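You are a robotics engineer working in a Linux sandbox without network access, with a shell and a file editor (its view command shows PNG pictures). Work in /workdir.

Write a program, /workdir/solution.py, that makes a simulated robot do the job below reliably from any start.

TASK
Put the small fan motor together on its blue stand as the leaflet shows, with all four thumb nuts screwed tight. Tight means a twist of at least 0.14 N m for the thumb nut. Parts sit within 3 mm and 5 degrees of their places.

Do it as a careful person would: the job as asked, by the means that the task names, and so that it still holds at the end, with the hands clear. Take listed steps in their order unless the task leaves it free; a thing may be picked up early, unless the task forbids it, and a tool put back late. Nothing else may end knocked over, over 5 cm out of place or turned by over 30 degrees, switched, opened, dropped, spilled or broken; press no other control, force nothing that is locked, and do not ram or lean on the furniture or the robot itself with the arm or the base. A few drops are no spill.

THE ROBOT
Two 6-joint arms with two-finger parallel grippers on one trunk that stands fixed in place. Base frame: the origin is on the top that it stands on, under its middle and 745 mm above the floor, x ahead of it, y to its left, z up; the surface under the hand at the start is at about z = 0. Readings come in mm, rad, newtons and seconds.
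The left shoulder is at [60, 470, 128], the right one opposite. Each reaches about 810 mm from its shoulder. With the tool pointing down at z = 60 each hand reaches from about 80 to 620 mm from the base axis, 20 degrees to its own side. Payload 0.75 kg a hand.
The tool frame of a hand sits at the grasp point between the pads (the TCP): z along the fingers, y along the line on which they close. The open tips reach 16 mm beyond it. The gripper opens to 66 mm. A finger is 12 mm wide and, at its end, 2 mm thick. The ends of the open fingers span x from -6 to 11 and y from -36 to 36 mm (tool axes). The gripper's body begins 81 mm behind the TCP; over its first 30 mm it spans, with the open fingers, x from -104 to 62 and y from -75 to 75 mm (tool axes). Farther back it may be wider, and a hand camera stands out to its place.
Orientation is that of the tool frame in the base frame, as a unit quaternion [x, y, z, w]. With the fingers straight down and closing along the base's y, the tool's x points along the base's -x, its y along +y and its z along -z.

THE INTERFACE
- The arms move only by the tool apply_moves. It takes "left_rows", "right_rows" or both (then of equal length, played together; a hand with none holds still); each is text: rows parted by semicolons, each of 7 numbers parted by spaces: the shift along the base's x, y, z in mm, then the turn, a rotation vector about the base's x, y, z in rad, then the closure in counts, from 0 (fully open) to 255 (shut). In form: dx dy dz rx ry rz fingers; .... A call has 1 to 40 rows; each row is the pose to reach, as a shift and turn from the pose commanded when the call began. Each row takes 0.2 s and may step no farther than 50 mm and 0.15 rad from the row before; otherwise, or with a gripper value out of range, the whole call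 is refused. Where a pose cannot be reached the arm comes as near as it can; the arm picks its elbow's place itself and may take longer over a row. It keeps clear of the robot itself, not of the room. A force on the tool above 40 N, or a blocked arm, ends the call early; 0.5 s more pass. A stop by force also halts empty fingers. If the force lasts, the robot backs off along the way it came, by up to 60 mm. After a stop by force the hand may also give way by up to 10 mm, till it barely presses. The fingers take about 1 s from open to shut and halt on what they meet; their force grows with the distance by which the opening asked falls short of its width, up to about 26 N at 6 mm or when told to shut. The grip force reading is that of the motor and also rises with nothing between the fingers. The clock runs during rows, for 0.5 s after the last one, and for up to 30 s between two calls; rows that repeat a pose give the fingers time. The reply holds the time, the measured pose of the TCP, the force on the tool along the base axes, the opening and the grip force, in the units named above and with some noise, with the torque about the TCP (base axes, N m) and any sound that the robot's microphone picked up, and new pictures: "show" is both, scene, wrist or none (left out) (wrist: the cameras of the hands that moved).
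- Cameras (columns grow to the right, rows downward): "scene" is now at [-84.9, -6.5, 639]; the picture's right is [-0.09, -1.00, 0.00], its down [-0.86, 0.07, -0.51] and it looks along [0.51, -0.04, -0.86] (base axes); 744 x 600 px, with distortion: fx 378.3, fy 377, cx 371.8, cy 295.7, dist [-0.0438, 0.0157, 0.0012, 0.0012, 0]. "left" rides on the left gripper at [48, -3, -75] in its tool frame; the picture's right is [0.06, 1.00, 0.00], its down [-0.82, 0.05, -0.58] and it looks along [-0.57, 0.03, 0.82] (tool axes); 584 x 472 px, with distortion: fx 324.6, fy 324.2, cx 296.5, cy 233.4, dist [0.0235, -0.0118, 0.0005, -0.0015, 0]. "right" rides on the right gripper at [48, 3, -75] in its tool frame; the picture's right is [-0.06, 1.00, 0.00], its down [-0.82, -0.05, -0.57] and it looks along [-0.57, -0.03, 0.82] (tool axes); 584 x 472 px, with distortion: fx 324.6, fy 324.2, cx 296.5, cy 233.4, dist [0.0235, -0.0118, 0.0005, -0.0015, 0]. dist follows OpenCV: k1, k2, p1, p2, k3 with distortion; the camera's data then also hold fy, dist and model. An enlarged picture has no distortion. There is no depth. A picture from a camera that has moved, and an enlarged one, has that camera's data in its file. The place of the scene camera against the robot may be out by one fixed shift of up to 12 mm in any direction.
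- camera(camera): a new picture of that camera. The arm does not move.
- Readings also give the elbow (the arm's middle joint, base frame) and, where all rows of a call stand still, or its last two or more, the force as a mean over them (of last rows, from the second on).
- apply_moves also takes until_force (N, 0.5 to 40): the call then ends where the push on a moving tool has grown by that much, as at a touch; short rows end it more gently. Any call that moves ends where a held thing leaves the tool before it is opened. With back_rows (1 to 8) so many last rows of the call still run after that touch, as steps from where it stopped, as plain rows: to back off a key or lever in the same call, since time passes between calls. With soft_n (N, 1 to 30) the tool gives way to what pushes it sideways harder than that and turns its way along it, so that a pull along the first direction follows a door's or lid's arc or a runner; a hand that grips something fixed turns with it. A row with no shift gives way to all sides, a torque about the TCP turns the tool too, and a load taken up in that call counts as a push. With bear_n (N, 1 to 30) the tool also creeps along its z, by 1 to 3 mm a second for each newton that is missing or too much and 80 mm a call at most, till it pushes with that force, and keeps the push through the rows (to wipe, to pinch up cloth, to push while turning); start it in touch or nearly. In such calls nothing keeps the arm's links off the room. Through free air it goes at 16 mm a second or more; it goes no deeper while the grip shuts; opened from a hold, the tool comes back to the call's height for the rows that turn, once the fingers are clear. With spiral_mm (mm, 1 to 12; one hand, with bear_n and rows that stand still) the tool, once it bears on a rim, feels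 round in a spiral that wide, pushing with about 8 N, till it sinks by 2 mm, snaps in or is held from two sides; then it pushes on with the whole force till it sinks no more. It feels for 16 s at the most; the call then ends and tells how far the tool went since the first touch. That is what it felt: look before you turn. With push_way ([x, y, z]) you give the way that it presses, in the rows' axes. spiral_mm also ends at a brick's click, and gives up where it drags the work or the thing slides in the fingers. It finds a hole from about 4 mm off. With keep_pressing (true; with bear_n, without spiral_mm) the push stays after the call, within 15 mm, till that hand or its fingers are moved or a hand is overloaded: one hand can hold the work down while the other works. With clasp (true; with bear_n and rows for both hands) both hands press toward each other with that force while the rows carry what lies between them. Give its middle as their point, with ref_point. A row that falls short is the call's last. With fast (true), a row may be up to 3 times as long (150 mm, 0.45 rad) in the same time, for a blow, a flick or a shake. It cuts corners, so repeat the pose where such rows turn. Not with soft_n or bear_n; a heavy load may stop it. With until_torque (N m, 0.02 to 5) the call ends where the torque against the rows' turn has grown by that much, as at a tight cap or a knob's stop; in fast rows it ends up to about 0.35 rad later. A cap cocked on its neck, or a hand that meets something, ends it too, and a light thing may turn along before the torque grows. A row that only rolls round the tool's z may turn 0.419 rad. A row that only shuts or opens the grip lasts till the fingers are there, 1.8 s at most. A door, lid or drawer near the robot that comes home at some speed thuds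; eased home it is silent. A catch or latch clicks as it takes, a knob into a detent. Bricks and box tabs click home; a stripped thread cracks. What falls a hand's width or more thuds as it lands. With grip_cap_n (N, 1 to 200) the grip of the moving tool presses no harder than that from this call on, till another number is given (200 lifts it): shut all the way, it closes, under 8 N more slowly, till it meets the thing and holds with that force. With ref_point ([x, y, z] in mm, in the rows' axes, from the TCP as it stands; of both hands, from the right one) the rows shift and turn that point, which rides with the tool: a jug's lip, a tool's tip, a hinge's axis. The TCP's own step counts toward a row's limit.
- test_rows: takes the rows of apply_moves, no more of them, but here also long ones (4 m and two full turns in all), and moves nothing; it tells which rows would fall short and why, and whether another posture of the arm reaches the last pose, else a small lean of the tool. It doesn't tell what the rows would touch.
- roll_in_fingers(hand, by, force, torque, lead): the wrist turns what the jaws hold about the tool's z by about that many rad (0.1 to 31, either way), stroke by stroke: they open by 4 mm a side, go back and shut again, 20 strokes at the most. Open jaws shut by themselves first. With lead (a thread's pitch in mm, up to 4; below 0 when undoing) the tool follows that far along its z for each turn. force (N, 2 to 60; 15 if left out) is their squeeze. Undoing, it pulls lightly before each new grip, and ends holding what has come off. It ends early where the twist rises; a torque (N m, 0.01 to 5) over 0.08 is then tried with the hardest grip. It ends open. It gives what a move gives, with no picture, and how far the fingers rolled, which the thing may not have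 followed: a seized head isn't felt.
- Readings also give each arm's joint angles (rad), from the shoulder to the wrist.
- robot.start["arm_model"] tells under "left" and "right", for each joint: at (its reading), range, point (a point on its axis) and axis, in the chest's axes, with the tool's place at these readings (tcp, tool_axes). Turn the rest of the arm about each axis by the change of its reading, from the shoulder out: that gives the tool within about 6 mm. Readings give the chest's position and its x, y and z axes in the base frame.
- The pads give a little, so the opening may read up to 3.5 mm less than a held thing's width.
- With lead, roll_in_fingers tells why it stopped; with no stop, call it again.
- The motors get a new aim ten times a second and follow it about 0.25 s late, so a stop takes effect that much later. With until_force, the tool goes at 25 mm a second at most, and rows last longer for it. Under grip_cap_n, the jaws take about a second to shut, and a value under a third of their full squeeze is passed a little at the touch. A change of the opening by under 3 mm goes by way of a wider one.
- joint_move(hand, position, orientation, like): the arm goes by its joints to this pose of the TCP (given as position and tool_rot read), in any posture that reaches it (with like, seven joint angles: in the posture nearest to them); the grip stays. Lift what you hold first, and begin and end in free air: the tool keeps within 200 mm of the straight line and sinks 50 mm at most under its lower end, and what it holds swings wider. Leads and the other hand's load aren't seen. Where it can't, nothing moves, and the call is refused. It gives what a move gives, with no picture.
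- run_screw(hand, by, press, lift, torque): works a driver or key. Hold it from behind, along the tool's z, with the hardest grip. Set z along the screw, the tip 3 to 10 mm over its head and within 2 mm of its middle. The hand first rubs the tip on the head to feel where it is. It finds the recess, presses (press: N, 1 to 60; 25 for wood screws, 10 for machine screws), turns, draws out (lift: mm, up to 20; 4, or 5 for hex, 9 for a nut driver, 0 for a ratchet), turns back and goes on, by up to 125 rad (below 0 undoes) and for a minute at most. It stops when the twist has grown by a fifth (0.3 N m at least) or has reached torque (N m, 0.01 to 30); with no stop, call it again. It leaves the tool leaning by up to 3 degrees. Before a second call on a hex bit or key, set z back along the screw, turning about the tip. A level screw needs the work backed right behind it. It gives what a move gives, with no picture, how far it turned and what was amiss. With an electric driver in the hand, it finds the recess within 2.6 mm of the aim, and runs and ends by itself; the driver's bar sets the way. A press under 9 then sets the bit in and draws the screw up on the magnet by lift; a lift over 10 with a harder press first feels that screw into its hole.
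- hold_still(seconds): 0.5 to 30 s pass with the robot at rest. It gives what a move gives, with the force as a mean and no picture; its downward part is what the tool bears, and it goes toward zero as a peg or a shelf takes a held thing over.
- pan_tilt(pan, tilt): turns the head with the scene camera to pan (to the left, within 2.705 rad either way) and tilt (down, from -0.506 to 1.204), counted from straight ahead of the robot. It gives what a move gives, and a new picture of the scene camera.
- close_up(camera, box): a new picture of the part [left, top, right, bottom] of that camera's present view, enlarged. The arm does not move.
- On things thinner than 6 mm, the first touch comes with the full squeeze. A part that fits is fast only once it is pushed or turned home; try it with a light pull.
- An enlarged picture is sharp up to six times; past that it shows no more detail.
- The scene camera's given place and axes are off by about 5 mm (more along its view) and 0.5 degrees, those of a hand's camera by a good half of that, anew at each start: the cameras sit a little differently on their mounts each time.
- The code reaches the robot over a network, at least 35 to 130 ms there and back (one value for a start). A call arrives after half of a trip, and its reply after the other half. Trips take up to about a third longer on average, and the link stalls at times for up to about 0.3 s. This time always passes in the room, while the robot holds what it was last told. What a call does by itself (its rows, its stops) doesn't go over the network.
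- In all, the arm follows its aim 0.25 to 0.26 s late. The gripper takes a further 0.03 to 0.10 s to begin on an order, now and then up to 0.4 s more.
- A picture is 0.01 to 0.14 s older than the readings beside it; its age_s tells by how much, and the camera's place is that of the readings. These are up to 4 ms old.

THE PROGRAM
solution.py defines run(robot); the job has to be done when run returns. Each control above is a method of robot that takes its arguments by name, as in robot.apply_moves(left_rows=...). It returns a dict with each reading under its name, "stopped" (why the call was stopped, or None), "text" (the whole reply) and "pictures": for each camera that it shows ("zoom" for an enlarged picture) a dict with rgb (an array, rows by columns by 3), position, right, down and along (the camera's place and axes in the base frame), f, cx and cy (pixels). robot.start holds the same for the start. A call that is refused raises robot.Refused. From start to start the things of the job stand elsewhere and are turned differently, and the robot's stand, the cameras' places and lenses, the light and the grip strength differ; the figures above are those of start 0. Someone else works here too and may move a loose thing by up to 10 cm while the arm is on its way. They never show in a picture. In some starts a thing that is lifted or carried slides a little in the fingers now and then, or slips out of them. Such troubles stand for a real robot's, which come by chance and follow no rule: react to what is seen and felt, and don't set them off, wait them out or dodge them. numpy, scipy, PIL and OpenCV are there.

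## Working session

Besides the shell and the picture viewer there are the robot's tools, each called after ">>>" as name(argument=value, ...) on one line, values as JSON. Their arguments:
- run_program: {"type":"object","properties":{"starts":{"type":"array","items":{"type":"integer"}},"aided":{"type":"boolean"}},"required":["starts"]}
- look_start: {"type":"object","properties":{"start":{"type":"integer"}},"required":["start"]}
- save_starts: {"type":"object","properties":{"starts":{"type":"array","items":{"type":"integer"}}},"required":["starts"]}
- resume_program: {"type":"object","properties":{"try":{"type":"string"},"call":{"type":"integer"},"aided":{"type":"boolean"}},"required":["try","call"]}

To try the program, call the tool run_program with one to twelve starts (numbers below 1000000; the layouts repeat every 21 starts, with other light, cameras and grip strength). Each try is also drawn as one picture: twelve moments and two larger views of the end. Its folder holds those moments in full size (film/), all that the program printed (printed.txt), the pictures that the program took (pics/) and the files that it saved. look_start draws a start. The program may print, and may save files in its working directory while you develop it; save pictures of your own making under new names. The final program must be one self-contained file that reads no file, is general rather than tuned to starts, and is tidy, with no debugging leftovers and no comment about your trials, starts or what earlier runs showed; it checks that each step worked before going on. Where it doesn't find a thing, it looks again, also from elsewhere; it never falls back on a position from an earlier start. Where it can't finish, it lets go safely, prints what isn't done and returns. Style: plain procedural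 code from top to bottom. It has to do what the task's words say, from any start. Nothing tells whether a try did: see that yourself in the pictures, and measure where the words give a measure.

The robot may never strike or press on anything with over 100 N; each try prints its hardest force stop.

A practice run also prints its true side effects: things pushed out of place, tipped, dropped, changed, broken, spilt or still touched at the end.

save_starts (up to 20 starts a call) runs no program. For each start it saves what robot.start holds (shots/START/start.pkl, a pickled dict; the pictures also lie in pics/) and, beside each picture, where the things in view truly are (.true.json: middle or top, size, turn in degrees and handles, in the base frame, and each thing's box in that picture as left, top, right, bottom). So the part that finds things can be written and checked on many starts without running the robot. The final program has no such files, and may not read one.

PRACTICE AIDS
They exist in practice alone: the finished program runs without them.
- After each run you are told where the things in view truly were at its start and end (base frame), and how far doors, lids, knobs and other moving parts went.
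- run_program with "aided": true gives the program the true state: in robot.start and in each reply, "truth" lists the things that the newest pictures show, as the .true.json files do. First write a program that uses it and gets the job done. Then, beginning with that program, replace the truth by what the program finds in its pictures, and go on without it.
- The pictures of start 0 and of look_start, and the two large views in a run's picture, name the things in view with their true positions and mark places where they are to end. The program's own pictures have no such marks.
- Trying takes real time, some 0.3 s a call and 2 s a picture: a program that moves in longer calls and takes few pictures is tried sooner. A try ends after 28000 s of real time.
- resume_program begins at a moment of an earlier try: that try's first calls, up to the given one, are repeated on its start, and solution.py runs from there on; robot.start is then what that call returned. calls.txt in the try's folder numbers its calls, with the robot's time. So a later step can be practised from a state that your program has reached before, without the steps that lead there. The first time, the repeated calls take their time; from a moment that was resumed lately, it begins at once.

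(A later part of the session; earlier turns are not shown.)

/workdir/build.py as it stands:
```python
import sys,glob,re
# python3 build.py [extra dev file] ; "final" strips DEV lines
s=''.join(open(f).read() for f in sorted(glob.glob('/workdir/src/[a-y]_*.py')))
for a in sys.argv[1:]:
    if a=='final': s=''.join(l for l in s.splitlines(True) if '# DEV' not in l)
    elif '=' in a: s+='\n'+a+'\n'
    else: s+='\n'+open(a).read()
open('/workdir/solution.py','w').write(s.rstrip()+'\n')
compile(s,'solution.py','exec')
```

>>> run_program(starts=[122,210,347], aided=true)

```text
start 122: the program ran to its end; ended at 1411 s after 890 calls; force stops 0; side effects: none; picture: runs/047_start122/film.png
truly, at the start (base frame, mm): bronze bush middle [310.0, 210.0, 16.0], turned -63.0 degrees; felt oil ring middle [357.0, 339.0, 14.0], turned 106.0 degrees; bronze bush middle [106.0, 52.0, 7.0], turned -25.0 degrees; felt oil ring middle [360.0, 187.0, 14.0], turned -149.0 degrees; copper wound stator middle [242.0, 183.0, 26.0], turned 30.0 degrees; rotor middle [450.0, -140.0, 68.0], turned 164.0 degrees; shaft spacer middle [253.0, 409.0, 5.0], turned -124.0 degrees; end bell middle [360.0, 443.0, 9.0], turned -175.0 degrees; round vented cover middle [337.0, -242.0, 20.0], turned -76.0 degrees; thumb nut middle [378.0, -65.0, 20.0], turned 13.0 degrees; thumb nut middle [428.0, -217.0, 20.0], turned 124.0 degrees; thumb nut middle [263.0, 51.0, 20.0], turned -118.0 degrees; thumb nut middle [267.0, 3.0, 20.0], turned -133.0 degrees; motor stand middle [353.0, 70.0, 68.0], turned -90.0 degrees; motor parts board middle [363.0, 70.0, 13.0], turned -90.0 degrees; motor leaflet middle [624.0, -23.0, 133.0], turned -88.0 degrees
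truly, at the end (base frame, mm): bronze bush middle [310.0, 210.0, 16.0], turned -63.0 degrees; felt oil ring middle [357.0, 339.0, 14.0], turned 106.0 degrees; bronze bush middle [106.0, 52.0, 7.0], turned -25.0 degrees; felt oil ring middle [360.0, 187.0, 14.0], turned -149.0 degrees; copper wound stator middle [242.0, 183.0, 26.0], turned 30.0 degrees; rotor middle [450.0, -140.0, 68.0], turned 164.0 degrees; shaft spacer middle [253.0, 409.0, 5.0], turned -124.0 degrees; end bell middle [360.0, 443.0, 9.0], turned -175.0 degrees; round vented cover middle [337.0, -245.0, 19.0], turned -76.0 degrees; thumb nut middle [377.0, 94.0, 130.0], turned -151.0 degrees; thumb nut middle [428.0, -217.0, 20.0], turned 124.0 degrees; thumb nut middle [328.0, 47.0, 130.0], turned -14.0 degrees; thumb nut middle [329.0, 95.0, 130.0], turned -43.0 degrees; yellow t-shirt middle [311.0, 608.0, 32.0], its own corners (two of the hem, then the upper outer ends) [[290.0, 665.0, 1.0], [337.0, 615.0, 1.0], [301.0, 502.0, 4.0], [275.0, 580.0, 1.0]], the middle of its top edge [278.0, 593.0, 59.0], 18% lying open

start 210: the program ran to its end; ended at 1453 s after 872 calls; force stops 0; side effects: none; picture: runs/047_start210/film.png
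truly, at the start (base frame, mm): bronze bush middle [421.0, 113.0, 16.0], turned 125.0 degrees; felt oil ring middle [482.0, 20.0, 14.0], turned -1.0 degrees; bronze bush middle [459.0, 61.0, 16.0], turned 116.0 degrees; felt oil ring middle [261.0, 268.0, 14.0], turned -4.0 degrees; copper wound stator middle [278.0, 175.0, 26.0], turned 3.0 degrees; rotor middle [178.0, -207.0, 59.0], turned 99.0 degrees; shaft spacer middle [452.0, 359.0, 5.0], turned 79.0 degrees; end bell middle [101.0, 72.0, 9.0], turned 11.0 degrees; round vented cover middle [479.0, -285.0, 19.0], turned -72.0 degrees; thumb nut middle [275.0, 90.0, 20.0], turned 87.0 degrees; thumb nut middle [489.0, -110.0, 20.0], turned 100.0 degrees; thumb nut middle [292.0, -235.0, 20.0], turned -117.0 degrees; thumb nut middle [446.0, -29.0, 20.0], turned 162.0 degrees; motor stand middle [353.0, 20.0, 68.0], turned -90.0 degrees; motor parts board middle [363.0, 20.0, 13.0], turned -90.0 degrees; motor leaflet middle [621.0, 17.0, 133.0], turned -93.0 degrees
truly, at the end (base frame, mm): bronze bush middle [421.0, 113.0, 16.0], turned 125.0 degrees; felt oil ring middle [482.0, 19.0, 14.0], turned -1.0 degrees; bronze bush middle [459.0, 60.0, 16.0], turned 116.0 degrees; felt oil ring middle [261.0, 268.0, 14.0], turned -4.0 degrees; copper wound stator middle [278.0, 175.0, 26.0], turned 3.0 degrees; rotor middle [178.0, -207.0, 59.0], turned 99.0 degrees; shaft spacer middle [452.0, 359.0, 5.0], turned 79.0 degrees; end bell middle [101.0, 72.0, 9.0], turned 11.0 degrees; round vented cover middle [479.0, -286.0, 19.0], turned -71.0 degrees; thumb nut middle [329.0, 43.0, 130.0], turned -3.0 degrees; thumb nut middle [377.0, 43.0, 130.0], turned -67.0 degrees; thumb nut middle [329.0, -5.0,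 130.0], turned 47.0 degrees; thumb nut middle [446.0, -30.0, 20.0], turned 162.0 degrees; yellow t-shirt middle [311.0, 558.0, 32.0], its own corners (two of the hem, then the upper outer ends) [[290.0, 615.0, 1.0], [337.0, 565.0, 1.0], [301.0, 452.0, 4.0], [275.0, 530.0, 1.0]], the middle of its top edge [278.0, 543.0, 59.0], 18% lying open; green shorts middle [601.0, 514.0, 31.0], its own corners (two of the hem, then the upper outer ends) [[638.0, 483.0, 1.0], [675.0, 580.0, 2.0], [484.0, 580.0, 2.0], [559.0, 461.0, 2.0]], the middle of its top edge [500.0, 428.0, 1.0], 22% lying open

start 347: the program ran to its end; ended at 947 s after 626 calls; force stops 0; side effects: none; picture: runs/047_start347/film.png
truly, at the start (base frame, mm): bronze bush middle [179.0, 163.0, 7.0], turned 151.0 degrees; felt oil ring middle [255.0, 190.0, 14.0], turned -166.0 degrees; bronze bush middle [233.0, 238.0, 16.0], turned 6.0 degrees; felt oil ring middle [246.0, -58.0, 14.0], turned 10.0 degrees; copper wound stator middle [419.0, 307.0, 26.0], turned -92.0 degrees; rotor middle [231.0, 49.0, 68.0], turned -4.0 degrees; shaft spacer middle [399.0, 199.0, 14.0], turned 28.0 degrees; end bell middle [242.0, 389.0, 9.0], turned -83.0 degrees; round vented cover middle [424.0, -308.0, 19.0], turned 93.0 degrees; thumb nut middle [310.0, -272.0, 20.0], turned -158.0 degrees; thumb nut middle [459.0, 91.0, 20.0], turned 153.0 degrees; thumb nut middle [285.0, -229.0, 20.0], turned -30.0 degrees; thumb nut middle [176.0, -33.0, 11.0], turned 75.0 degrees; motor stand middle [353.0, 20.0, 68.0], turned -90.0 degrees; motor parts board middle [363.0, 20.0, 13.0], turned -90.0 degrees; motor leaflet middle [631.0, -15.0, 133.0], turned -89.0 degrees
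truly, at the end (base frame, mm): bronze bush middle [179.0, 163.0, 7.0], turned 151.0 degrees; felt oil ring middle [255.0, 190.0, 14.0], turned -166.0 degrees; bronze bush middle [233.0, 238.0, 16.0], turned 6.0 degrees; felt oil ring middle [246.0, -58.0, 14.0], turned 10.0 degrees; copper wound stator middle [419.0, 307.0, 26.0], turned -92.0 degrees; rotor middle [231.0, 49.0, 68.0], turned -4.0 degrees; shaft spacer middle [399.0, 199.0, 14.0], turned 28.0 degrees; end bell middle [242.0, 389.0, 9.0], turned -83.0 degrees; round vented cover middle [424.0, -308.0, 19.0], turned 93.0 degrees; thumb nut middle [328.0, -4.0, 130.0], turned -21.0 degrees; thumb nut middle [329.0, 44.0, 130.0], turned -87.0 degrees; thumb nut middle [151.0, -35.0, 11.0], turned 0.0 degrees; thumb nut middle [76.0, -46.0, 11.0], turned 122.0 degrees; yellow t-shirt middle [311.0, 558.0, 32.0], its own corners (two of the hem, then the upper outer ends) [[290.0, 615.0, 1.0], [337.0, 565.0, 1.0], [301.0, 452.0, 4.0], [275.0, 530.0, 1.0]], the middle of its top edge [278.0, 543.0, 59.0], 18% lying open; green shorts middle [600.0, 515.0, 31.0], its own corners (two of the hem, then the upper outer ends) [[638.0, 484.0, 1.0], [675.0, 581.0, 2.0], [484.0, 580.0, 2.0], [559.0, 461.0, 2.0]], the middle of its top edge [500.0, 428.0, 1.0], 22% lying open
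```

```bash
cd /workdir; for s in 122 210 347; do echo == $s; grep -E "^NUT|TROUBLE" runs/047_start$s/printed.txt | cut -c1-120 | sed -E 's/NUT \([-0-9., ]*\) //; s/\.0,/,/' | paste -sd'|' | sed 's/|seated/\nseated/g'; done
```

```text
== 122
seated (-23, -0.0)|until 0.11 True grip 22 (-30, -0.0)|mine 0.174 (-42, 0.0)|mine 0.157 (-42, -0.1)|until 0.14 True grip 22 (-42, -0.1)|until 0.15 True grip 22 (-42, -0.1)
seated (7, -0.1)|until 0.11 False grip 22 (-7, -0.1)|mine 0.153 (-8, -0.0)|mine 0.158 (-9, -0.2)|mine 0.162 None|until 0.14 True grip 22 None|until 0.15 True grip 22 None
seated (-132, -0.1)|until 0.11 True grip 22 (-138, -0.1)|mine 0.157 (-146, -0.2)|mine 0.171 (-151, -0.1)|until 0.14 True grip 22 (-151, -0.1)|until 0.15 True grip 22 (-151, -0.1)
== 210
seated (16, -0.1)|until 0.11 True grip 20 (12, -0.1)|mine 0.181 (-1, -0.2)|mine 0.200 (-3, -0.2)|until 0.14 True grip 20 (-3, -0.2)|until 0.15 True grip 20 (-3, -0.2)
seated (65, -0.1)|until 0.11 True grip 20 (63, -0.0)|mine 0.167 (50, -0.1)|mine 0.200 (47, -0.1)|until 0.14 True grip 20 (47, 0.0)|until 0.15 True grip 20 (47, -0.1)
seated (-48, -0.1)|until 0.11 True grip 20 (-53, -0.1)|mine 0.175 (-67, -0.1)|mine 0.146 (-67, -0.2)|until 0.14 True grip 20 (-67, -0.2)|until 0.15 True grip 20 (-67, -0.2)
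== 347
 105.2 TROUBLE stopped in row 11 (left hand): the held thing left the tool; the commanded pose is now the measured one d
seated (-68, 0.3)|until 0.11 True grip 24 (-72, -0.1)|mine 0.200 (-87, -0.1)|until 0.14 True grip 24 (-87, 0.1)|until 0.15 True grip 24 (-87, 0.2)
seated (-1, 0.1)|until 0.11 True grip 24 (-10, 0.4)|mine 0.168 (-21, 0.3)|mine 0.136 (-21, -0.1)|until 0.14 True grip 24 (-21, -0.0)|until 0.15 True grip 24 (-21, -0.0)
```

```bash
cd /workdir; python3 build.py final && python3 dev/lint.py; diff solution.py dev/final_044.py; cp solution.py dev/final_048.py
```

```text
unused globals ['run']
2034 lines; over 120: 0 over 130: 0
no docstring: ['frame', 'ask', 'rows_for', 'look', 'blot_motor', 'new_cell', 'run']
1615c1615
<     for _ in range(18):
---
>     for _ in range(16):
1619c1619
<             if max(borne) > TIGHT + 0.055 / len(borne):
---
>             if max(borne) > TIGHT + 0.04 / len(borne):
```

>>> run_program(starts=[512,513,514,515,516,517,518,519,520,521,522,523])

```text
start 512: the program ran to its end; ended at 1827 s after 1268 calls; force stops 0; side effects: none; picture: runs/048_start512/film.png
truly, at the start (base frame, mm): bronze bush middle [176.0, 260.0, 7.0], turned 180.0 degrees; felt oil ring middle [432.0, 281.0, 14.0], turned 107.0 degrees; bronze bush middle [178.0, 153.0, 7.0], turned -42.0 degrees; felt oil ring middle [242.0, -21.0, 14.0], turned 35.0 degrees; copper wound stator middle [216.0, 89.0, 23.0], turned 113.0 degrees; rotor middle [469.0, 20.0, 68.0], turned 72.0 degrees; shaft spacer middle [550.0, 336.0, 5.0], turned -99.0 degrees; end bell middle [409.0, 416.0, 9.0], turned -167.0 degrees; round vented cover middle [259.0, -180.0, 22.0], turned 179.0 degrees; thumb nut middle [466.0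, 128.0, 20.0], turned -126.0 degrees; thumb nut middle [316.0, 129.0, 20.0], turned -99.0 degrees; thumb nut middle [347.0, -94.0, 20.0], turned 39.0 degrees; thumb nut middle [149.0, 1.0, 11.0], turned 69.0 degrees; motor stand middle [353.0, 20.0, 68.0], turned -90.0 degrees; motor parts board middle [363.0, 20.0, 13.0], turned -90.0 degrees; motor leaflet middle [632.0, 5.0, 133.0], turned -90.0 degrees
truly, at the end (base frame, mm): felt oil ring middle [353.0, 20.0, 109.0], turned 90.0 degrees; copper wound stator middle [353.0, 21.0, 77.0], turned 90.0 degrees; rotor middle [353.0, 21.0, 103.0], turned 56.0 degrees; shaft spacer middle [353.0, 21.0, 92.0], turned -126.0 degrees; end bell middle [353.0, 20.0, 96.0], turned 90.0 degrees; round vented cover middle [353.0, 20.0, 118.0], turned 180.0 degrees; thumb nut middle [377.0, 44.0, 130.0], turned 1.0 degrees; thumb nut middle [377.0, -4.0, 130.0], turned 65.0 degrees; thumb nut middle [329.0, -4.0, 130.0], turned -74.0 degrees; thumb nut middle [329.0, 44.0, 130.0], turned -149.0 degrees; yellow t-shirt middle [311.0, 558.0, 32.0], its own corners (two of the hem, then the upper outer ends) [[290.0, 615.0, 1.0], [337.0, 565.0, 1.0], [301.0, 452.0, 4.0], [275.0, 530.0, 1.0]], the middle of its top edge [278.0, 543.0, 59.0], 18% lying open
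Nut tightened to about 0.20 N m.
Nut tightened to about 0.20 N m.
Nut tightened to about 0.20 N m.
Setback: the fingers don't get round a nut
Nut tightened to about 0.20 N m.
The motor is together and its four nuts are tight.

start 513: the program ran to its end; ended at 3072 s after 2126 calls; force stops 0; side effects: none; picture: runs/048_start513/film.png
truly, at the start (base frame, mm): bronze bush middle [189.0, -109.0, 7.0], turned 70.0 degrees; felt oil ring middle [183.0, 217.0, 5.0], turned 48.0 degrees; bronze bush middle [352.0, -87.0, 16.0], turned -126.0 degrees; felt oil ring middle [224.0, 104.0, 11.0], turned -77.0 degrees; copper wound stator middle [464.0, 144.0, 26.0], turned 107.0 degrees; rotor middle [471.0, -254.0, 59.0], turned -94.0 degrees; shaft spacer middle [454.0, 303.0, 14.0], turned 78.0 degrees; end bell middle [254.0, 345.0, 18.0], turned -50.0 degrees; round vented cover middle [440.0, -137.0, 22.0], turned 96.0 degrees; thumb nut middle [484.0, -63.0, 20.0], turned -4.0 degrees; thumb nut middle [235.0, -9.0, 20.0], turned 167.0 degrees; thumb nut middle [127.0, -25.0, 11.0], turned -71.0 degrees; thumb nut middle [335.0, -261.0, 11.0], turned -70.0 degrees; motor stand middle [353.0, 70.0, 68.0], turned -90.0 degrees; motor parts board middle [363.0, 70.0, 13.0], turned -90.0 degrees; motor leaflet middle [622.0, 44.0, 133.0], turned -90.0 degrees
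truly, at the end (base frame, mm): copper wound stator middle [353.0, 70.0, 77.0], turned 89.0 degrees; rotor middle [353.0, 71.0, 103.0], turned -66.0 degrees; shaft spacer middle [353.0, 71.0, 92.0], turned 90.0 degrees; end bell middle [353.0, 70.0, 96.0], turned -91.0 degrees; round vented cover middle [354.0, 71.0, 118.0], turned 90.0 degrees; thumb nut middle [378.0, 94.0, 130.0], turned -165.0 degrees; thumb nut middle [330.0, 95.0, 130.0], turned -73.0 degrees; thumb nut middle [377.0, 46.0, 130.0], turned 99.0 degrees; thumb nut middle [329.0, 47.0, 130.0], turned 105.0 degrees; yellow t-shirt middle [311.0, 608.0, 32.0], its own corners (two of the hem, then the upper outer ends) [[290.0, 665.0, 1.0], [337.0, 615.0, 1.0], [301.0, 502.0, 4.0], [275.0, 580.0, 1.0]], the middle of its top edge [278.0, 593.0, 59.0], 18% lying open
Nut tightened to about 0.17 N m.
Setback: the nut has moved
Nut tightened to about 0.16 N m.
Nut tightened to about 0.16 N m.
Setback: the left arm finds no free way
Setback: the nut has moved
Setback: the left arm finds no free way
Setback: the nut is not where it was seen
Setback: the nut is not where it was seen
Setback: the nut is not where it was seen
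Setback: the nut is not where it was seen
Setback: the nut is not where it was seen
Setback: the nut is not where it was seen
Setback: the nut is not where it was seen
Setback: the nut is not where it was seen
Setback: no nut is to be found
Nut tightened to about 0.16 N m.
Not done: nut

start 514: the program ran to its end; ended at 1970 s after 1494 calls; force stops 0; side effects: none; picture: runs/048_start514/film.png
truly, at the start (base frame, mm): bronze bush middle [186.0, 121.0, 7.0], turned 42.0 degrees; felt oil ring middle [433.0, 278.0, 14.0], turned 124.0 degrees; bronze bush middle [433.0, 65.0, 16.0], turned 110.0 degrees; felt oil ring middle [330.0, 174.0, 14.0], turned -176.0 degrees; copper wound stator middle [403.0, 197.0, 26.0], turned -178.0 degrees; rotor middle [277.0, -120.0, 68.0], turned -94.0 degrees; shaft spacer middle [230.0, 80.0, 14.0], turned 166.0 degrees; end bell middle [384.0, 349.0, 14.0], turned 91.0 degrees; round vented cover middle [452.0, -282.0, 22.0], turned 31.0 degrees; thumb nut middle [284.0, -248.0, 20.0], turned 99.0 degrees; thumb nut middle [252.0, 159.0, 20.0], turned -170.0 degrees; thumb nut middle [322.0, -184.0, 20.0], turned 92.0 degrees; thumb nut middle [165.0, -199.0, 11.0], turned 173.0 degrees; motor stand middle [353.0, 20.0, 68.0], turned -90.0 degrees; motor parts board middle [363.0, 20.0, 13.0], turned -90.0 degrees; motor leaflet middle [623.0, 9.0, 133.0], turned -90.0 degrees
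truly, at the end (base frame, mm): bronze bush middle [352.0, 20.0, 108.0], turned -174.0 degrees; felt oil ring middle [352.0, 19.0, 109.0], turned 169.0 degrees; copper wound stator middle [352.0, 19.0, 77.0], turned 89.0 degrees; rotor middle [352.0, 20.0, 103.0], turned -96.0 degrees; end bell middle [352.0, 20.0, 96.0], turned -1.0 degrees; round vented cover middle [353.0, 20.0, 118.0], turned 90.0 degrees; thumb nut middle [329.0, -4.0, 130.0], turned -135.0 degrees; thumb nut middle [329.0, 44.0, 130.0], turned -17.0 degrees; thumb nut middle [377.0, 43.0, 130.0], turned -103.0 degrees; thumb nut middle [377.0, -5.0, 130.0], turned -113.0 degrees; yellow t-shirt middle [311.0, 558.0, 32.0], its own corners (two of the hem, then the upper outer ends) [[290.0, 615.0, 1.0], [337.0, 565.0, 1.0], [301.0, 452.0, 4.0], [275.0, 530.0, 1.0]], the middle of its top edge [278.0, 543.0, 59.0], 18% lying open
Setback: stopped in row 25 (left hand): the held thing left the tool; the commanded pose is now the measured one
Setback: the bell is not properly in the fingers
Setback: the bell is not where it was seen
Nut tightened to about 0.18 N m.
Nut tightened to about 0.17 N m.
Nut tightened to about 0.17 N m.
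Nut tightened to about 0.20 N m.
The motor is together and its four nuts are tight.

start 515: the program ran to its end; ended at 1566 s after 1169 calls; force stops 0; side effects: none; picture: runs/048_start515/film.png
truly, at the start (base frame, mm): bronze bush middle [179.0, 163.0, 7.0], turned 151.0 degrees; felt oil ring middle [255.0, 190.0, 14.0], turned -166.0 degrees; bronze bush middle [233.0, 238.0, 16.0], turned 6.0 degrees; felt oil ring middle [246.0, -58.0, 14.0], turned 10.0 degrees; copper wound stator middle [419.0, 307.0, 26.0], turned -92.0 degrees; rotor middle [231.0, 49.0, 68.0], turned -4.0 degrees; shaft spacer middle [399.0, 199.0, 14.0], turned 28.0 degrees; end bell middle [242.0, 389.0, 9.0], turned -83.0 degrees; round vented cover middle [424.0, -308.0, 19.0], turned 93.0 degrees; thumb nut middle [310.0, -272.0, 20.0], turned -158.0 degrees; thumb nut middle [459.0, 91.0, 20.0], turned 153.0 degrees; thumb nut middle [285.0, -229.0, 20.0], turned -30.0 degrees; thumb nut middle [176.0, -33.0, 11.0], turned 75.0 degrees; motor stand middle [353.0, 20.0, 68.0], turned -90.0 degrees; motor parts board middle [363.0, 20.0, 13.0], turned -90.0 degrees; motor leaflet middle [631.0, -15.0, 133.0], turned -89.0 degrees
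truly, at the end (base frame, mm): copper wound stator middle [353.0, 19.0, 77.0], turned 179.0 degrees; rotor middle [353.0, 19.0, 103.0], turned -23.0 degrees; shaft spacer middle [354.0, 19.0, 92.0], turned -3.0 degrees; end bell middle [353.0, 19.0, 96.0], turned 179.0 degrees; round vented cover middle [354.0, 19.0, 118.0], turned 179.0 degrees; thumb nut middle [329.0, -5.0, 130.0], turned -45.0 degrees; thumb nut middle [378.0, 43.0, 130.0], turned -147.0 degrees; thumb nut middle [377.0, -5.0, 130.0], turned 95.0 degrees; thumb nut middle [330.0, 43.0, 130.0], turned -145.0 degrees; yellow t-shirt middle [311.0, 558.0, 32.0], its own corners (two of the hem, then the upper outer ends) [[290.0, 615.0, 1.0], [337.0, 565.0, 1.0], [301.0, 452.0, 4.0], [275.0, 530.0, 1.0]], the middle of its top edge [278.0, 543.0, 59.0], 18% lying open; green shorts middle [600.0, 515.0, 31.0], its own corners (two of the hem, then the upper outer ends) [[638.0, 484.0, 1.0], [675.0, 581.0, 2.0], [484.0, 580.0, 2.0], [559.0, 461.0, 2.0]], the middle of its top edge [500.0, 428.0, 1.0], 22% lying open
Nut tightened to about 0.20 N m.
Nut tightened to about 0.20 N m.
Nut tightened to about 0.20 N m.
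Nut tightened to about 0.20 N m.
The motor is together and its four nuts are tight.

start 516: the program ran to its end; ended at 1657 s after 1239 calls; force stops 0; side effects: none; picture: runs/048_start516/film.png
truly, at the start (base frame, mm): bronze bush middle [249.0, 205.0, 16.0], turned -166.0 degrees; felt oil ring middle [181.0, -105.0, 5.0], turned -28.0 degrees; bronze bush middle [434.0, 88.0, 16.0], turned 180.0 degrees; felt oil ring middle [314.0, 237.0, 14.0], turned -32.0 degrees; copper wound stator middle [216.0, 142.0, 23.0], turned 94.0 degrees; rotor middle [239.0, 50.0, 68.0], turned -154.0 degrees; shaft spacer middle [472.0, 136.0, 14.0], turned 7.0 degrees; end bell middle [436.0, 354.0, 14.0], turned 88.0 degrees; round vented cover middle [430.0, -280.0, 21.0], turned -178.0 degrees; thumb nut middle [419.0, 152.0, 20.0], turned -92.0 degrees; thumb nut middle [139.0, -28.0, 11.0], turned 33.0 degrees; thumb nut middle [114.0, -90.0, 11.0], turned -116.0 degrees; thumb nut middle [471.0, -22.0, 20.0], turned 177.0 degrees; motor stand middle [353.0, 20.0, 68.0], turned -90.0 degrees; motor parts board middle [363.0, 20.0, 13.0], turned -90.0 degrees; motor leaflet middle [631.0, -26.0, 133.0], turned -90.0 degrees
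truly, at the end (base frame, mm): bronze bush middle [353.0, 21.0, 108.0], turned -104.0 degrees; felt oil ring middle [353.0, 21.0, 52.0], turned 102.0 degrees; copper wound stator middle [354.0, 21.0, 77.0], turned 90.0 degrees; rotor middle [353.0, 21.0, 103.0], turned -174.0 degrees; end bell middle [353.0, 21.0, 96.0], turned 0.0 degrees; round vented cover middle [354.0, 21.0, 118.0], turned 180.0 degrees; thumb nut middle [378.0, 44.0, 130.0], turned 12.0 degrees; thumb nut middle [330.0, 45.0, 130.0], turned -175.0 degrees; thumb nut middle [329.0, -3.0, 130.0], turned -18.0 degrees; thumb nut middle [377.0, -4.0, 130.0], turned -126.0 degrees; yellow t-shirt middle [311.0, 558.0, 32.0], its own corners (two of the hem, then the upper outer ends) [[290.0, 615.0, 1.0], [337.0, 565.0, 1.0], [301.0, 452.0, 4.0], [275.0, 530.0, 1.0]], the middle of its top edge [278.0, 543.0, 59.0], 18% lying open
Setback: the stator has moved
Nut tightened to about 0.20 N m.
Nut tightened to about 0.20 N m.
Nut tightened to about 0.20 N m.
Nut tightened to about 0.20 N m.
The motor is together and its four nuts are tight.

start 517: the program ran to its end; ended at 1637 s after 1195 calls; force stops 0; side effects: none; picture: runs/048_start517/film.png
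truly, at the start (base frame, mm): bronze bush middle [276.0, -30.0, 16.0], turned 114.0 degrees; felt oil ring middle [452.0, -20.0, 14.0], turned 21.0 degrees; bronze bush middle [259.0, 160.0, 16.0], turned -57.0 degrees; felt oil ring middle [469.0, 106.0, 14.0], turned -167.0 degrees; copper wound stator middle [408.0, 203.0, 26.0], turned -15.0 degrees; rotor middle [448.0, -178.0, 68.0], turned 171.0 degrees; shaft spacer middle [385.0, 316.0, 14.0], turned -9.0 degrees; end bell middle [143.0, 87.0, 9.0], turned 64.0 degrees; round vented cover middle [470.0, -274.0, 22.0], turned -16.0 degrees; thumb nut middle [312.0, -97.0, 20.0], turned -18.0 degrees; thumb nut middle [445.0, -65.0, 20.0], turned 109.0 degrees; thumb nut middle [235.0, -256.0, 20.0], turned 3.0 degrees; thumb nut middle [153.0, -46.0, 11.0], turned 73.0 degrees; motor stand middle [353.0, 20.0, 68.0], turned -90.0 degrees; motor parts board middle [363.0, 20.0, 13.0], turned -90.0 degrees; motor leaflet middle [627.0, 31.0, 133.0], turned -89.0 degrees
truly, at the end (base frame, mm): felt oil ring middle [353.0, 20.0, 109.0], turned -27.0 degrees; copper wound stator middle [353.0, 20.0, 77.0], turned -90.0 degrees; rotor middle [353.0, 20.0, 103.0], turned -157.0 degrees; shaft spacer middle [353.0, 20.0, 92.0], turned -90.0 degrees; end bell middle [353.0, 19.0, 96.0], turned 90.0 degrees; round vented cover middle [353.0, 20.0, 118.0], turned 0.0 degrees; thumb nut middle [377.0, 44.0, 130.0], turned 93.0 degrees; thumb nut middle [377.0, -4.0, 130.0], turned -92.0 degrees; thumb nut middle [329.0, -4.0, 130.0], turned 142.0 degrees; thumb nut middle [329.0, 44.0, 130.0], turned -149.0 degrees; yellow t-shirt middle [311.0, 558.0, 32.0], its own corners (two of the hem, then the upper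 outer ends) [[290.0, 615.0, 1.0], [337.0, 565.0, 1.0], [301.0, 452.0, 4.0], [275.0, 530.0, 1.0]], the middle of its top edge [278.0, 543.0, 59.0], 18% lying open
Setback: the spacer has moved
Nut tightened to about 0.20 N m.
Nut tightened to about 0.20 N m.
Nut tightened to about 0.20 N m.
Nut tightened to about 0.20 N m.
The motor is together and its four nuts are tight.

start 518: the program ran to its end; ended at 1649 s after 1186 calls; force stops 0; side effects: none; picture: runs/048_start518/film.png
truly, at the start (base frame, mm): bronze bush middle [345.0, 243.0, 16.0], turned 174.0 degrees; felt oil ring middle [266.0, 307.0, 14.0], turned -147.0 degrees; bronze bush middle [456.0, 188.0, 16.0], turned -142.0 degrees; felt oil ring middle [357.0, -33.0, 14.0], turned -153.0 degrees; copper wound stator middle [149.0, 28.0, 17.0], turned 105.0 degrees; rotor middle [343.0, -140.0, 68.0], turned -173.0 degrees; shaft spacer middle [199.0, 160.0, 5.0], turned 20.0 degrees; end bell middle [473.0, 371.0, 14.0], turned 44.0 degrees; round vented cover middle [475.0, -252.0, 18.0], turned 44.0 degrees; thumb nut middle [260.0, 4.0, 20.0], turned -81.0 degrees; thumb nut middle [234.0, -38.0, 20.0], turned -118.0 degrees; thumb nut middle [246.0, 196.0, 20.0], turned -41.0 degrees; thumb nut middle [105.0, -55.0, 11.0], turned 54.0 degrees; motor stand middle [353.0, 70.0, 68.0], turned -90.0 degrees; motor parts board middle [363.0, 70.0, 13.0], turned -90.0 degrees; motor leaflet middle [617.0, 78.0, 133.0], turned -91.0 degrees
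truly, at the end (base frame, mm): bronze bush middle [353.0, 69.0, 108.0], turned 173.0 degrees; bronze bush middle [353.0, 69.0, 50.0], turned 15.0 degrees; copper wound stator middle [353.0, 69.0, 77.0], turned 90.0 degrees; rotor middle [353.0, 69.0, 103.0], turned -156.0 degrees; end bell middle [353.0, 69.0, 96.0], turned -90.0 degrees; round vented cover middle [353.0, 69.0, 118.0], turned -180.0 degrees; thumb nut middle [377.0, 45.0, 130.0], turned 81.0 degrees; thumb nut middle [329.0, 45.0, 130.0], turned 33.0 degrees; thumb nut middle [377.0, 93.0, 130.0], turned 129.0 degrees; thumb nut middle [329.0, 93.0, 130.0], turned -152.0 degrees; yellow t-shirt middle [311.0, 608.0, 32.0], its own corners (two of the hem, then the upper outer ends) [[290.0, 665.0, 1.0], [337.0, 615.0, 1.0], [301.0, 502.0, 4.0], [275.0, 580.0, 1.0]], the middle of its top edge [278.0, 593.0, 59.0], 18% lying open
Setback: the bush has moved
Nut tightened to about 0.20 N m.
Nut tightened to about 0.20 N m.
Nut tightened to about 0.20 N m.
Nut tightened to about 0.20 N m.
The motor is together and its four nuts are tight.

start 519: the program ran to its end; ended at 1743 s after 1345 calls; force stops 0; side effects: none; picture: runs/048_start519/film.png
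truly, at the start (base frame, mm): bronze bush middle [144.0, 236.0, 7.0], turned 153.0 degrees; felt oil ring middle [312.0, 169.0, 14.0], turned -16.0 degrees; bronze bush middle [193.0, 107.0, 16.0], turned 175.0 degrees; felt oil ring middle [413.0, 278.0, 14.0], turned 177.0 degrees; copper wound stator middle [225.0, 200.0, 26.0], turned -101.0 degrees; rotor middle [141.0, -150.0, 59.0], turned -3.0 degrees; shaft spacer middle [203.0, 427.0, 5.0], turned -132.0 degrees; end bell middle [381.0, 371.0, 18.0], turned -25.0 degrees; round vented cover middle [303.0, -153.0, 22.0], turned -86.0 degrees; thumb nut middle [266.0, -237.0, 20.0], turned 159.0 degrees; thumb nut middle [212.0, 42.0, 20.0], turned -113.0 degrees; thumb nut middle [95.0, -30.0, 11.0], turned -11.0 degrees; thumb nut middle [280.0, -57.0, 20.0], turned -173.0 degrees; yellow t-shirt middle [261.0, 608.0, 32.0], its own corners (two of the hem, then the upper outer ends) [[240.0, 665.0, 1.0], [287.0, 615.0, 1.0], [251.0, 502.0, 4.0], [225.0, 580.0, 1.0]], the middle of its top edge [228.0, 593.0, 59.0], 18% lying open; motor stand middle [303.0, 70.0, 68.0], turned -90.0 degrees; motor leaflet middle [572.0, 151.0, 133.0], turned -89.0 degrees
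truly, at the end (base frame, mm): felt oil ring middle [303.0, 69.0, 109.0], turned 14.0 degrees; felt oil ring middle [304.0, 69.0, 52.0], turned 128.0 degrees; copper wound stator middle [304.0, 69.0, 77.0], turned 180.0 degrees; rotor middle [304.0, 70.0, 103.0], turned -21.0 degrees; end bell middle [304.0, 69.0, 96.0], turned -90.0 degrees; round vented cover middle [304.0, 69.0, 118.0], turned -90.0 degrees; thumb nut middle [327.0, 93.0, 130.0], turned -21.0 degrees; thumb nut middle [327.0, 45.0, 130.0], turned 66.0 degrees; thumb nut middle [279.0, 93.0, 130.0], turned 39.0 degrees; thumb nut middle [279.0, 45.0, 130.0], turned -42.0 degrees; yellow t-shirt middle [261.0, 608.0, 32.0], its own corners (two of the hem, then the upper outer ends) [[240.0, 665.0, 1.0], [287.0, 615.0, 1.0], [251.0, 502.0, 4.0], [225.0, 580.0, 1.0]], the middle of its top edge [228.0, 593.0, 59.0], 18% lying open; green shorts middle [551.0, 564.0, 31.0], its own corners (two of the hem, then the upper outer ends) [[588.0, 533.0, 1.0], [625.0, 630.0, 2.0], [434.0, 630.0, 2.0], [509.0, 511.0, 2.0]], the middle of its top edge [450.0, 478.0, 1.0], 22% lying open
Setback: stopped in row 11 (left hand): the held thing left the tool; the commanded pose is now the measured one
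Nut tightened to about 0.20 N m.
Nut tightened to about 0.20 N m.
Nut tightened to about 0.20 N m.
Nut tightened to about 0.20 N m.
The motor is together and its four nuts are tight.

start 520: the program ran to its end; ended at 1916 s after 1422 calls; force stops 0; side effects: none; picture: runs/048_start520/film.png
truly, at the start (base frame, mm): bronze bush middle [263.0, 396.0, 7.0], turned -180.0 degrees; felt oil ring middle [329.0, 186.0, 14.0], turned -161.0 degrees; bronze bush middle [145.0, 111.0, 7.0], turned -67.0 degrees; felt oil ring middle [305.0, 351.0, 14.0], turned 52.0 degrees; copper wound stator middle [536.0, 352.0, 17.0], turned 39.0 degrees; rotor middle [403.0, 60.0, 68.0], turned -28.0 degrees; shaft spacer middle [326.0, 302.0, 14.0], turned -147.0 degrees; end bell middle [195.0, 303.0, 18.0], turned 65.0 degrees; round vented cover middle [319.0, -266.0, 18.0], turned 16.0 degrees; thumb nut middle [122.0, 147.0, 9.0], turned -39.0 degrees; thumb nut middle [425.0, -57.0, 20.0], turned 130.0 degrees; thumb nut middle [214.0, 74.0, 20.0], turned 19.0 degrees; thumb nut middle [224.0, -151.0, 20.0], turned 1.0 degrees; yellow t-shirt middle [261.0, 608.0, 32.0], its own corners (two of the hem, then the upper outer ends) [[240.0, 665.0, 1.0], [287.0, 615.0, 1.0], [251.0, 502.0, 4.0], [225.0, 580.0, 1.0]], the middle of its top edge [228.0, 593.0, 59.0], 18% lying open; green shorts middle [551.0, 564.0, 31.0], its own corners (two of the hem, then the upper outer ends) [[588.0, 533.0, 1.0], [625.0, 630.0, 2.0], [434.0, 630.0, 2.0], [509.0, 511.0, 2.0]], the middle of its top edge [450.0, 478.0, 1.0], 22% lying open; motor stand middle [303.0, 70.0, 68.0], turned -90.0 degrees
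truly, at the end (base frame, mm): copper wound stator middle [304.0, 69.0, 77.0], turned 90.0 degrees; rotor middle [304.0, 70.0, 103.0], turned -40.0 degrees; shaft spacer middle [304.0, 70.0, 92.0], turned -129.0 degrees; end bell middle [304.0, 69.0, 96.0], turned 0.0 degrees; round vented cover middle [304.0, 70.0, 118.0], turned 90.0 degrees; thumb nut middle [327.0, 46.0, 130.0], turned 154.0 degrees; thumb nut middle [328.0, 94.0, 130.0], turned -41.0 degrees; thumb nut middle [280.0, 94.0, 130.0], turned 112.0 degrees; thumb nut middle [279.0, 46.0, 130.0], turned 159.0 degrees; yellow t-shirt middle [261.0, 608.0, 32.0], its own corners (two of the hem, then the upper outer ends) [[240.0, 665.0, 1.0], [287.0, 615.0, 1.0], [251.0, 502.0, 4.0], [225.0, 580.0, 1.0]], the middle of its top edge [228.0, 593.0, 59.0], 18% lying open; green shorts middle [551.0, 564.0, 31.0], its own corners (two of the hem, then the upper outer ends) [[588.0, 533.0, 1.0], [625.0, 630.0, 2.0], [434.0, 630.0, 2.0], [509.0, 511.0, 2.0]], the middle of its top edge [450.0, 478.0, 1.0], 22% lying open
Setback: the fingers don't get round the bush
Nut tightened to about 0.20 N m.
Nut tightened to about 0.20 N m.
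Nut tightened to about 0.20 N m.
Nut tightened to about 0.20 N m.
The motor is together and its four nuts are tight.

start 521: the program ran to its end; ended at 1703 s after 1234 calls; force stops 0; side effects: none; picture: runs/048_start521/film.png
truly, at the start (base frame, mm): bronze bush middle [310.0, 210.0, 16.0], turned -63.0 degrees; felt oil ring middle [357.0, 339.0, 14.0], turned 106.0 degrees; bronze bush middle [106.0, 52.0, 7.0], turned -25.0 degrees; felt oil ring middle [360.0, 187.0, 14.0], turned -149.0 degrees; copper wound stator middle [242.0, 183.0, 26.0], turned 30.0 degrees; rotor middle [450.0, -140.0, 68.0], turned 164.0 degrees; shaft spacer middle [253.0, 409.0, 5.0], turned -124.0 degrees; end bell middle [360.0, 443.0, 9.0], turned -175.0 degrees; round vented cover middle [337.0, -242.0, 20.0], turned -76.0 degrees; thumb nut middle [378.0, -65.0, 20.0], turned 13.0 degrees; thumb nut middle [428.0, -217.0, 20.0], turned 124.0 degrees; thumb nut middle [263.0, 51.0, 20.0], turned -118.0 degrees; thumb nut middle [267.0, 3.0, 20.0], turned -133.0 degrees; motor stand middle [353.0, 70.0, 68.0], turned -90.0 degrees; motor parts board middle [363.0, 70.0, 13.0], turned -90.0 degrees; yellow t-shirt middle [311.0, 608.0, 32.0], its own corners (two of the hem, then the upper outer ends) [[290.0, 665.0, 1.0], [337.0, 615.0, 1.0], [301.0, 502.0, 4.0], [275.0, 580.0, 1.0]], the middle of its top edge [278.0, 593.0, 59.0], 18% lying open
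truly, at the end (base frame, mm): bronze bush middle [354.0, 70.0, 108.0], turned -49.0 degrees; felt oil ring middle [354.0, 70.0, 109.0], turned 119.0 degrees; felt oil ring middle [354.0, 71.0, 52.0], turned 59.0 degrees; copper wound stator middle [354.0, 70.0, 77.0], turned -1.0 degrees; rotor middle [354.0, 70.0, 103.0], turned 178.0 degrees; end bell middle [354.0, 70.0, 96.0], turned 89.0 degrees; round vented cover middle [354.0, 70.0, 118.0], turned -1.0 degrees; thumb nut middle [378.0, 94.0, 130.0], turned -176.0 degrees; thumb nut middle [378.0, 46.0, 130.0], turned -124.0 degrees; thumb nut middle [330.0, 47.0, 130.0], turned -41.0 degrees; thumb nut middle [330.0, 95.0, 130.0], turned 106.0 degrees; yellow t-shirt middle [311.0, 608.0, 32.0], its own corners (two of the hem, then the upper outer ends) [[290.0, 665.0, 1.0], [337.0, 615.0, 1.0], [301.0, 502.0, 4.0], [275.0, 580.0, 1.0]], the middle of its top edge [278.0, 593.0, 59.0], 18% lying open
Nut tightened to about 0.20 N m.
Nut tightened to about 0.20 N m.
Nut tightened to about 0.20 N m.
Nut tightened to about 0.20 N m.
The motor is together and its four nuts are tight.

start 522: the program ran to its end; ended at 1585 s after 1215 calls; force stops 0; side effects: none; picture: runs/048_start522/film.png
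truly, at the start (base frame, mm): bronze bush middle [188.0, -234.0, 7.0], turned 47.0 degrees; felt oil ring middle [422.0, 337.0, 10.0], turned 107.0 degrees; bronze bush middle [389.0, 287.0, 16.0], turned 85.0 degrees; felt oil ring middle [591.0, 251.0, 5.0], turned -5.0 degrees; copper wound stator middle [201.0, 33.0, 18.0], turned -44.0 degrees; rotor middle [506.0, -271.0, 59.0], turned 54.0 degrees; shaft spacer middle [238.0, 292.0, 14.0], turned -117.0 degrees; end bell middle [267.0, 227.0, 18.0], turned -40.0 degrees; round vented cover middle [332.0, -162.0, 22.0], turned -130.0 degrees; thumb nut middle [400.0, -328.0, 11.0], turned 142.0 degrees; thumb nut middle [426.0, -76.0, 20.0], turned 95.0 degrees; thumb nut middle [394.0, 154.0, 20.0], turned 48.0 degrees; thumb nut middle [437.0, -148.0, 20.0], turned 178.0 degrees; motor stand middle [353.0, 20.0, 68.0], turned -90.0 degrees; motor parts board middle [363.0, 20.0, 13.0], turned -90.0 degrees; motor leaflet middle [622.0, 3.0, 133.0], turned -92.0 degrees
truly, at the end (base frame, mm): felt oil ring middle [353.0, 20.0, 52.0], turned -105.0 degrees; bronze bush middle [353.0, 20.0, 108.0], turned 24.0 degrees; felt oil ring middle [353.0, 20.0, 109.0], turned 9.0 degrees; copper wound stator middle [353.0, 20.0, 77.0], turned -90.0 degrees; rotor middle [353.0, 20.0, 103.0], turned 99.0 degrees; end bell middle [353.0, 20.0, 96.0], turned -90.0 degrees; round vented cover middle [353.0, 20.0, 118.0], turned -90.0 degrees; thumb nut middle [329.0, -4.0, 130.0], turned -51.0 degrees; thumb nut middle [377.0, 44.0, 130.0], turned -137.0 degrees; thumb nut middle [329.0, 44.0, 130.0], turned 174.0 degrees; thumb nut middle [377.0, -4.0, 130.0], turned -94.0 degrees; yellow t-shirt middle [311.0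, 558.0, 32.0], its own corners (two of the hem, then the upper outer ends) [[290.0, 615.0, 1.0], [337.0, 565.0, 1.0], [301.0, 452.0, 4.0], [275.0, 530.0, 1.0]], the middle of its top edge [278.0, 543.0, 59.0], 18% lying open
Nut tightened to about 0.20 N m.
Nut tightened to about 0.20 N m.
Nut tightened to about 0.20 N m.
Nut tightened to about 0.20 N m.
The motor is together and its four nuts are tight.

start 523: the program ran to its end; ended at 1754 s after 1280 calls; force stops 0; side effects: none; picture: runs/048_start523/film.png
truly, at the start (base frame, mm): bronze bush middle [434.0, 236.0, 16.0], turned -167.0 degrees; felt oil ring middle [356.0, 245.0, 14.0], turned -114.0 degrees; bronze bush middle [368.0, -28.0, 16.0], turned 175.0 degrees; felt oil ring middle [237.0, 386.0, 10.0], turned 29.0 degrees; copper wound stator middle [546.0, 347.0, 17.0], turned 99.0 degrees; rotor middle [431.0, -129.0, 68.0], turned 75.0 degrees; shaft spacer middle [220.0, 189.0, 8.0], turned 125.0 degrees; end bell middle [260.0, 286.0, 18.0], turned -127.0 degrees; round vented cover middle [396.0, -257.0, 18.0], turned -108.0 degrees; thumb nut middle [544.0, -231.0, 11.0], turned -24.0 degrees; thumb nut middle [195.0, 30.0, 11.0], turned -136.0 degrees; thumb nut middle [269.0, -218.0, 20.0], turned -57.0 degrees; thumb nut middle [244.0, 96.0, 20.0], turned -27.0 degrees; motor stand middle [353.0, 70.0, 68.0], turned -90.0 degrees; motor parts board middle [363.0, 70.0, 13.0], turned -90.0 degrees; motor leaflet middle [611.0, 76.0, 133.0], turned -90.0 degrees
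truly, at the end (base frame, mm): bronze bush middle [353.0, 69.0, 108.0], turned 165.0 degrees; felt oil ring middle [353.0, 69.0, 109.0], turned -98.0 degrees; copper wound stator middle [353.0, 69.0, 77.0], turned 90.0 degrees; rotor middle [354.0, 69.0, 103.0], turned 90.0 degrees; end bell middle [353.0, 69.0, 96.0], turned 180.0 degrees; round vented cover middle [353.0, 69.0, 118.0], turned 0.0 degrees; thumb nut middle [377.0, 45.0, 130.0], turned 156.0 degrees; thumb nut middle [329.0, 93.0, 130.0], turned -13.0 degrees; thumb nut middle [329.0, 45.0, 130.0], turned 98.0 degrees; thumb nut middle [377.0, 93.0, 130.0], turned -151.0 degrees; yellow t-shirt middle [311.0, 608.0, 32.0], its own corners (two of the hem, then the upper outer ends) [[290.0, 665.0, 1.0], [337.0, 615.0, 1.0], [301.0, 502.0, 4.0], [275.0, 580.0, 1.0]], the middle of its top edge [278.0, 593.0, 59.0], 18% lying open
Nut tightened to about 0.20 N m.
Nut tightened to about 0.20 N m.
Nut tightened to about 0.20 N m.
Nut tightened to about 0.20 N m.
The motor is together and its four nuts are tight.
```

```bash
cd /workdir; grep -E "pan_tilt|joint_move" runs/048_start513/calls.txt | awk '{print $1":"$2":"substr($4,1,1)}' | paste -sd' '; awk '$2>1600 && $2<2800{k=$4; if(k!=p){printf "%s %s%s x%d | ", n0,t0,substr(p,1,1),c; c=0; t0=$2; n0=$1}; c++; p=k}' runs/048_start513/calls.txt | tr '|' '\n' | grep -E "c x[1-9][0-9]" | paste -sd'|'; ls runs/048_start513/film
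```

```text
1:2.3:j 2:4.0:j 3:5.3:p 1421:1836.2:j 1484:1923.9:j
 1381 1793.1c x16 | 1400 1813.8c x16 | 1423 1841.8c x16 | 1442 1864.0c x16 | 1495 1944.7c x16 | 1532 2023.8c x16 | 1557 2063.6c x16 | 1582 2103.8c x16 | 1617 2174.2c x16 | 1652 2250.4c x16 | 1677 2292.4c x16 | 1712 2363.7c x16 | 1747 2440.5c x16 | 1806 2591.7c x16 | 1868 2731.8c x16 
00_0s.png
01_66s.png
02_150s.png
03_242s.png
04_481s.png
05_752s.png
06_1031s.png
07_1274s.png
08_1742s.png
09_2150s.png
10_2794s.png
11_3072s.png
```

```bash
cd /workdir && sed -n '/^def check_motor/,$p' src/p_survey.py | grep -v "# DEV" | head -5; sed -n '215,310p' src/p_survey.py | grep -v "# DEV"
```

```text
    square = lean(off) < 4 * DEG and (not fold or abs(wrap(heading(off), 2 * np.pi / fold)) < 4 * DEG)
    return seated and square and (kind != "nut" or step in cell["tight"])


def check_begun(cell, view):
    """Looks whether the part that was last brought to the motor is home, or is stuck on the way."""
    step = cell["begun"]
    kind, seen = step["kind"], (frame(), 0.0)
    view = behind_motor(cell, view)
    for z in np.arange(step["seat"], step["mouths"][0] + 3, 2.5):
        T = home(cell, step, z)
        found = fit(SHAPES[kind], T, [view], belief(T, (0.15, 0.15, 1), 0.01), COARSE[3:])
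        seen = found if found[1] > seen[1] + 0.03 else seen
    T, agreement = seen
    if agreement < 0.38:
        cell["begun"] = None
    elif is_home(cell, step, T):
        cell["fitted"].append(step)
        cell["begun"] = None
    else:
        cell["loose"].append({"kind": kind, "pose": T, "on motor": True})


def portrait(cell, view):
    """The motor's picture at a pixel a mm, with a point on each pixel's line of sight."""
    grid = np.dstack(np.meshgrid(np.r_[-85:86], np.r_[-85:86], 0))
    points = carry(cell["stand"], 55 * EZ) + grid @ view["pose"][:3, :3].T
    return np.log(sample(cv2.blur(view["image"], (3, 3)), project(view, points)) + 15), points


def see_stray(cell, view, kind):
    """Looks for a part that has fallen on the motor, where its picture has changed."""
    picture, points = portrait(cell, view)
    view, size = behind_motor(cell, view), PATCHES[kind][0]
    heat = cv2.blur(np.float32(opened(np.linalg.norm(picture - cell["portrait"], axis=2) > 0.15, 3)), (size, size))
    found = []
    while len(found) < 3 and heat.max() > 0.25:
        column, row = cv2.minMaxLoc(heat)[3]
        found.append(recognise(cell, kind, view, points[row, column], 36 if kind == "rotor" else size / 3))
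        cv2.circle(heat, (column, row), size, 0, -1)
    if found:
        found.append(recognise_perched(cell, kind, view))
    T, agreement = max(found, key=merit_of, default=(frame(), 0))
    thing = {"kind": kind, "pose": T, "on motor": True}
    return [thing] if agreement - mistrust(cell, thing) > 0.3 else []


def survey(cell):
    """Finds with the scene camera where everything is. What it can't see is taken to lie where it lay."""
    if "stand" not in cell:
        pan, tilt = next(cell["head poses"])
        cell["scene"] = make_view(ask(cell, "pan_tilt", pan=pan, tilt=tilt)["pictures"]["scene"])
    view = scene_mosaic(cell)
    chart = colour_chart(view)
    if "stand" not in cell:
        find_stand(cell, view, chart)
    motor_view, fitted = follow_stand(cell), len(cell["fitted"])
    earlier, cell["loose"] = [thing for thing in cell["loose"] if not thing.get("on motor")], []
    if cell["begun"]:
        check_begun(cell, motor_view)
    if any(step["kind"] == "rotor" for step in cell["fitted"]):
        see_shaft(cell, motor_view)
    blot_motor(cell, chart)
    cell["leaflet"] = leaflet_dots(chart)
    gather(cell, view, chart, PATCHES)
    for thing in earlier:
        if lacking(cell, thing["kind"]) and all(apart(thing, other) > 15 for other in cell["loose"]):
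            cell["loose"].append({**thing, "unseen": True})
            blot(chart, carry(thing["pose"], DOTS[thing["kind"]]))
    blot(chart, motor_dots(cell))
    cell["heaps"] = heap_dots(chart)
    if len(cell["fitted"]) > fitted or "portrait" not in cell:
        cell["portrait"] = portrait(cell, motor_view)[0]
    elif lacking(cell, next_steps(cell)[0]["kind"]):
        cell["loose"] += see_stray(cell, motor_view, next_steps(cell)[0]["kind"])


def search(cell, kind):
    """Looks with the hands' cameras for a part that the scene camera doesn't show, first round the motor."""
    spots, turn = [cell["stand"][:3, 3] + step for step in ((90, 40, 0), (90, -40, 0))], next(cell["search turns"])
    for point in spots + [np.array([x, y, 0.0]) for y in (-290, -130, 0, 150, 290, 430) for x in (480, 300, 130)]:
        hand = "left" if point[1] > cell["stand"][1, 3] else "right"
        if lacking(cell, kind) and attempt(cell, watch, hand, point, turn, 240):
            view = look(cell, hand, point, 300)
            chart = colour_chart(view)
            blot_motor(cell, chart)
            gather(cell, view, chart, [kind])
```

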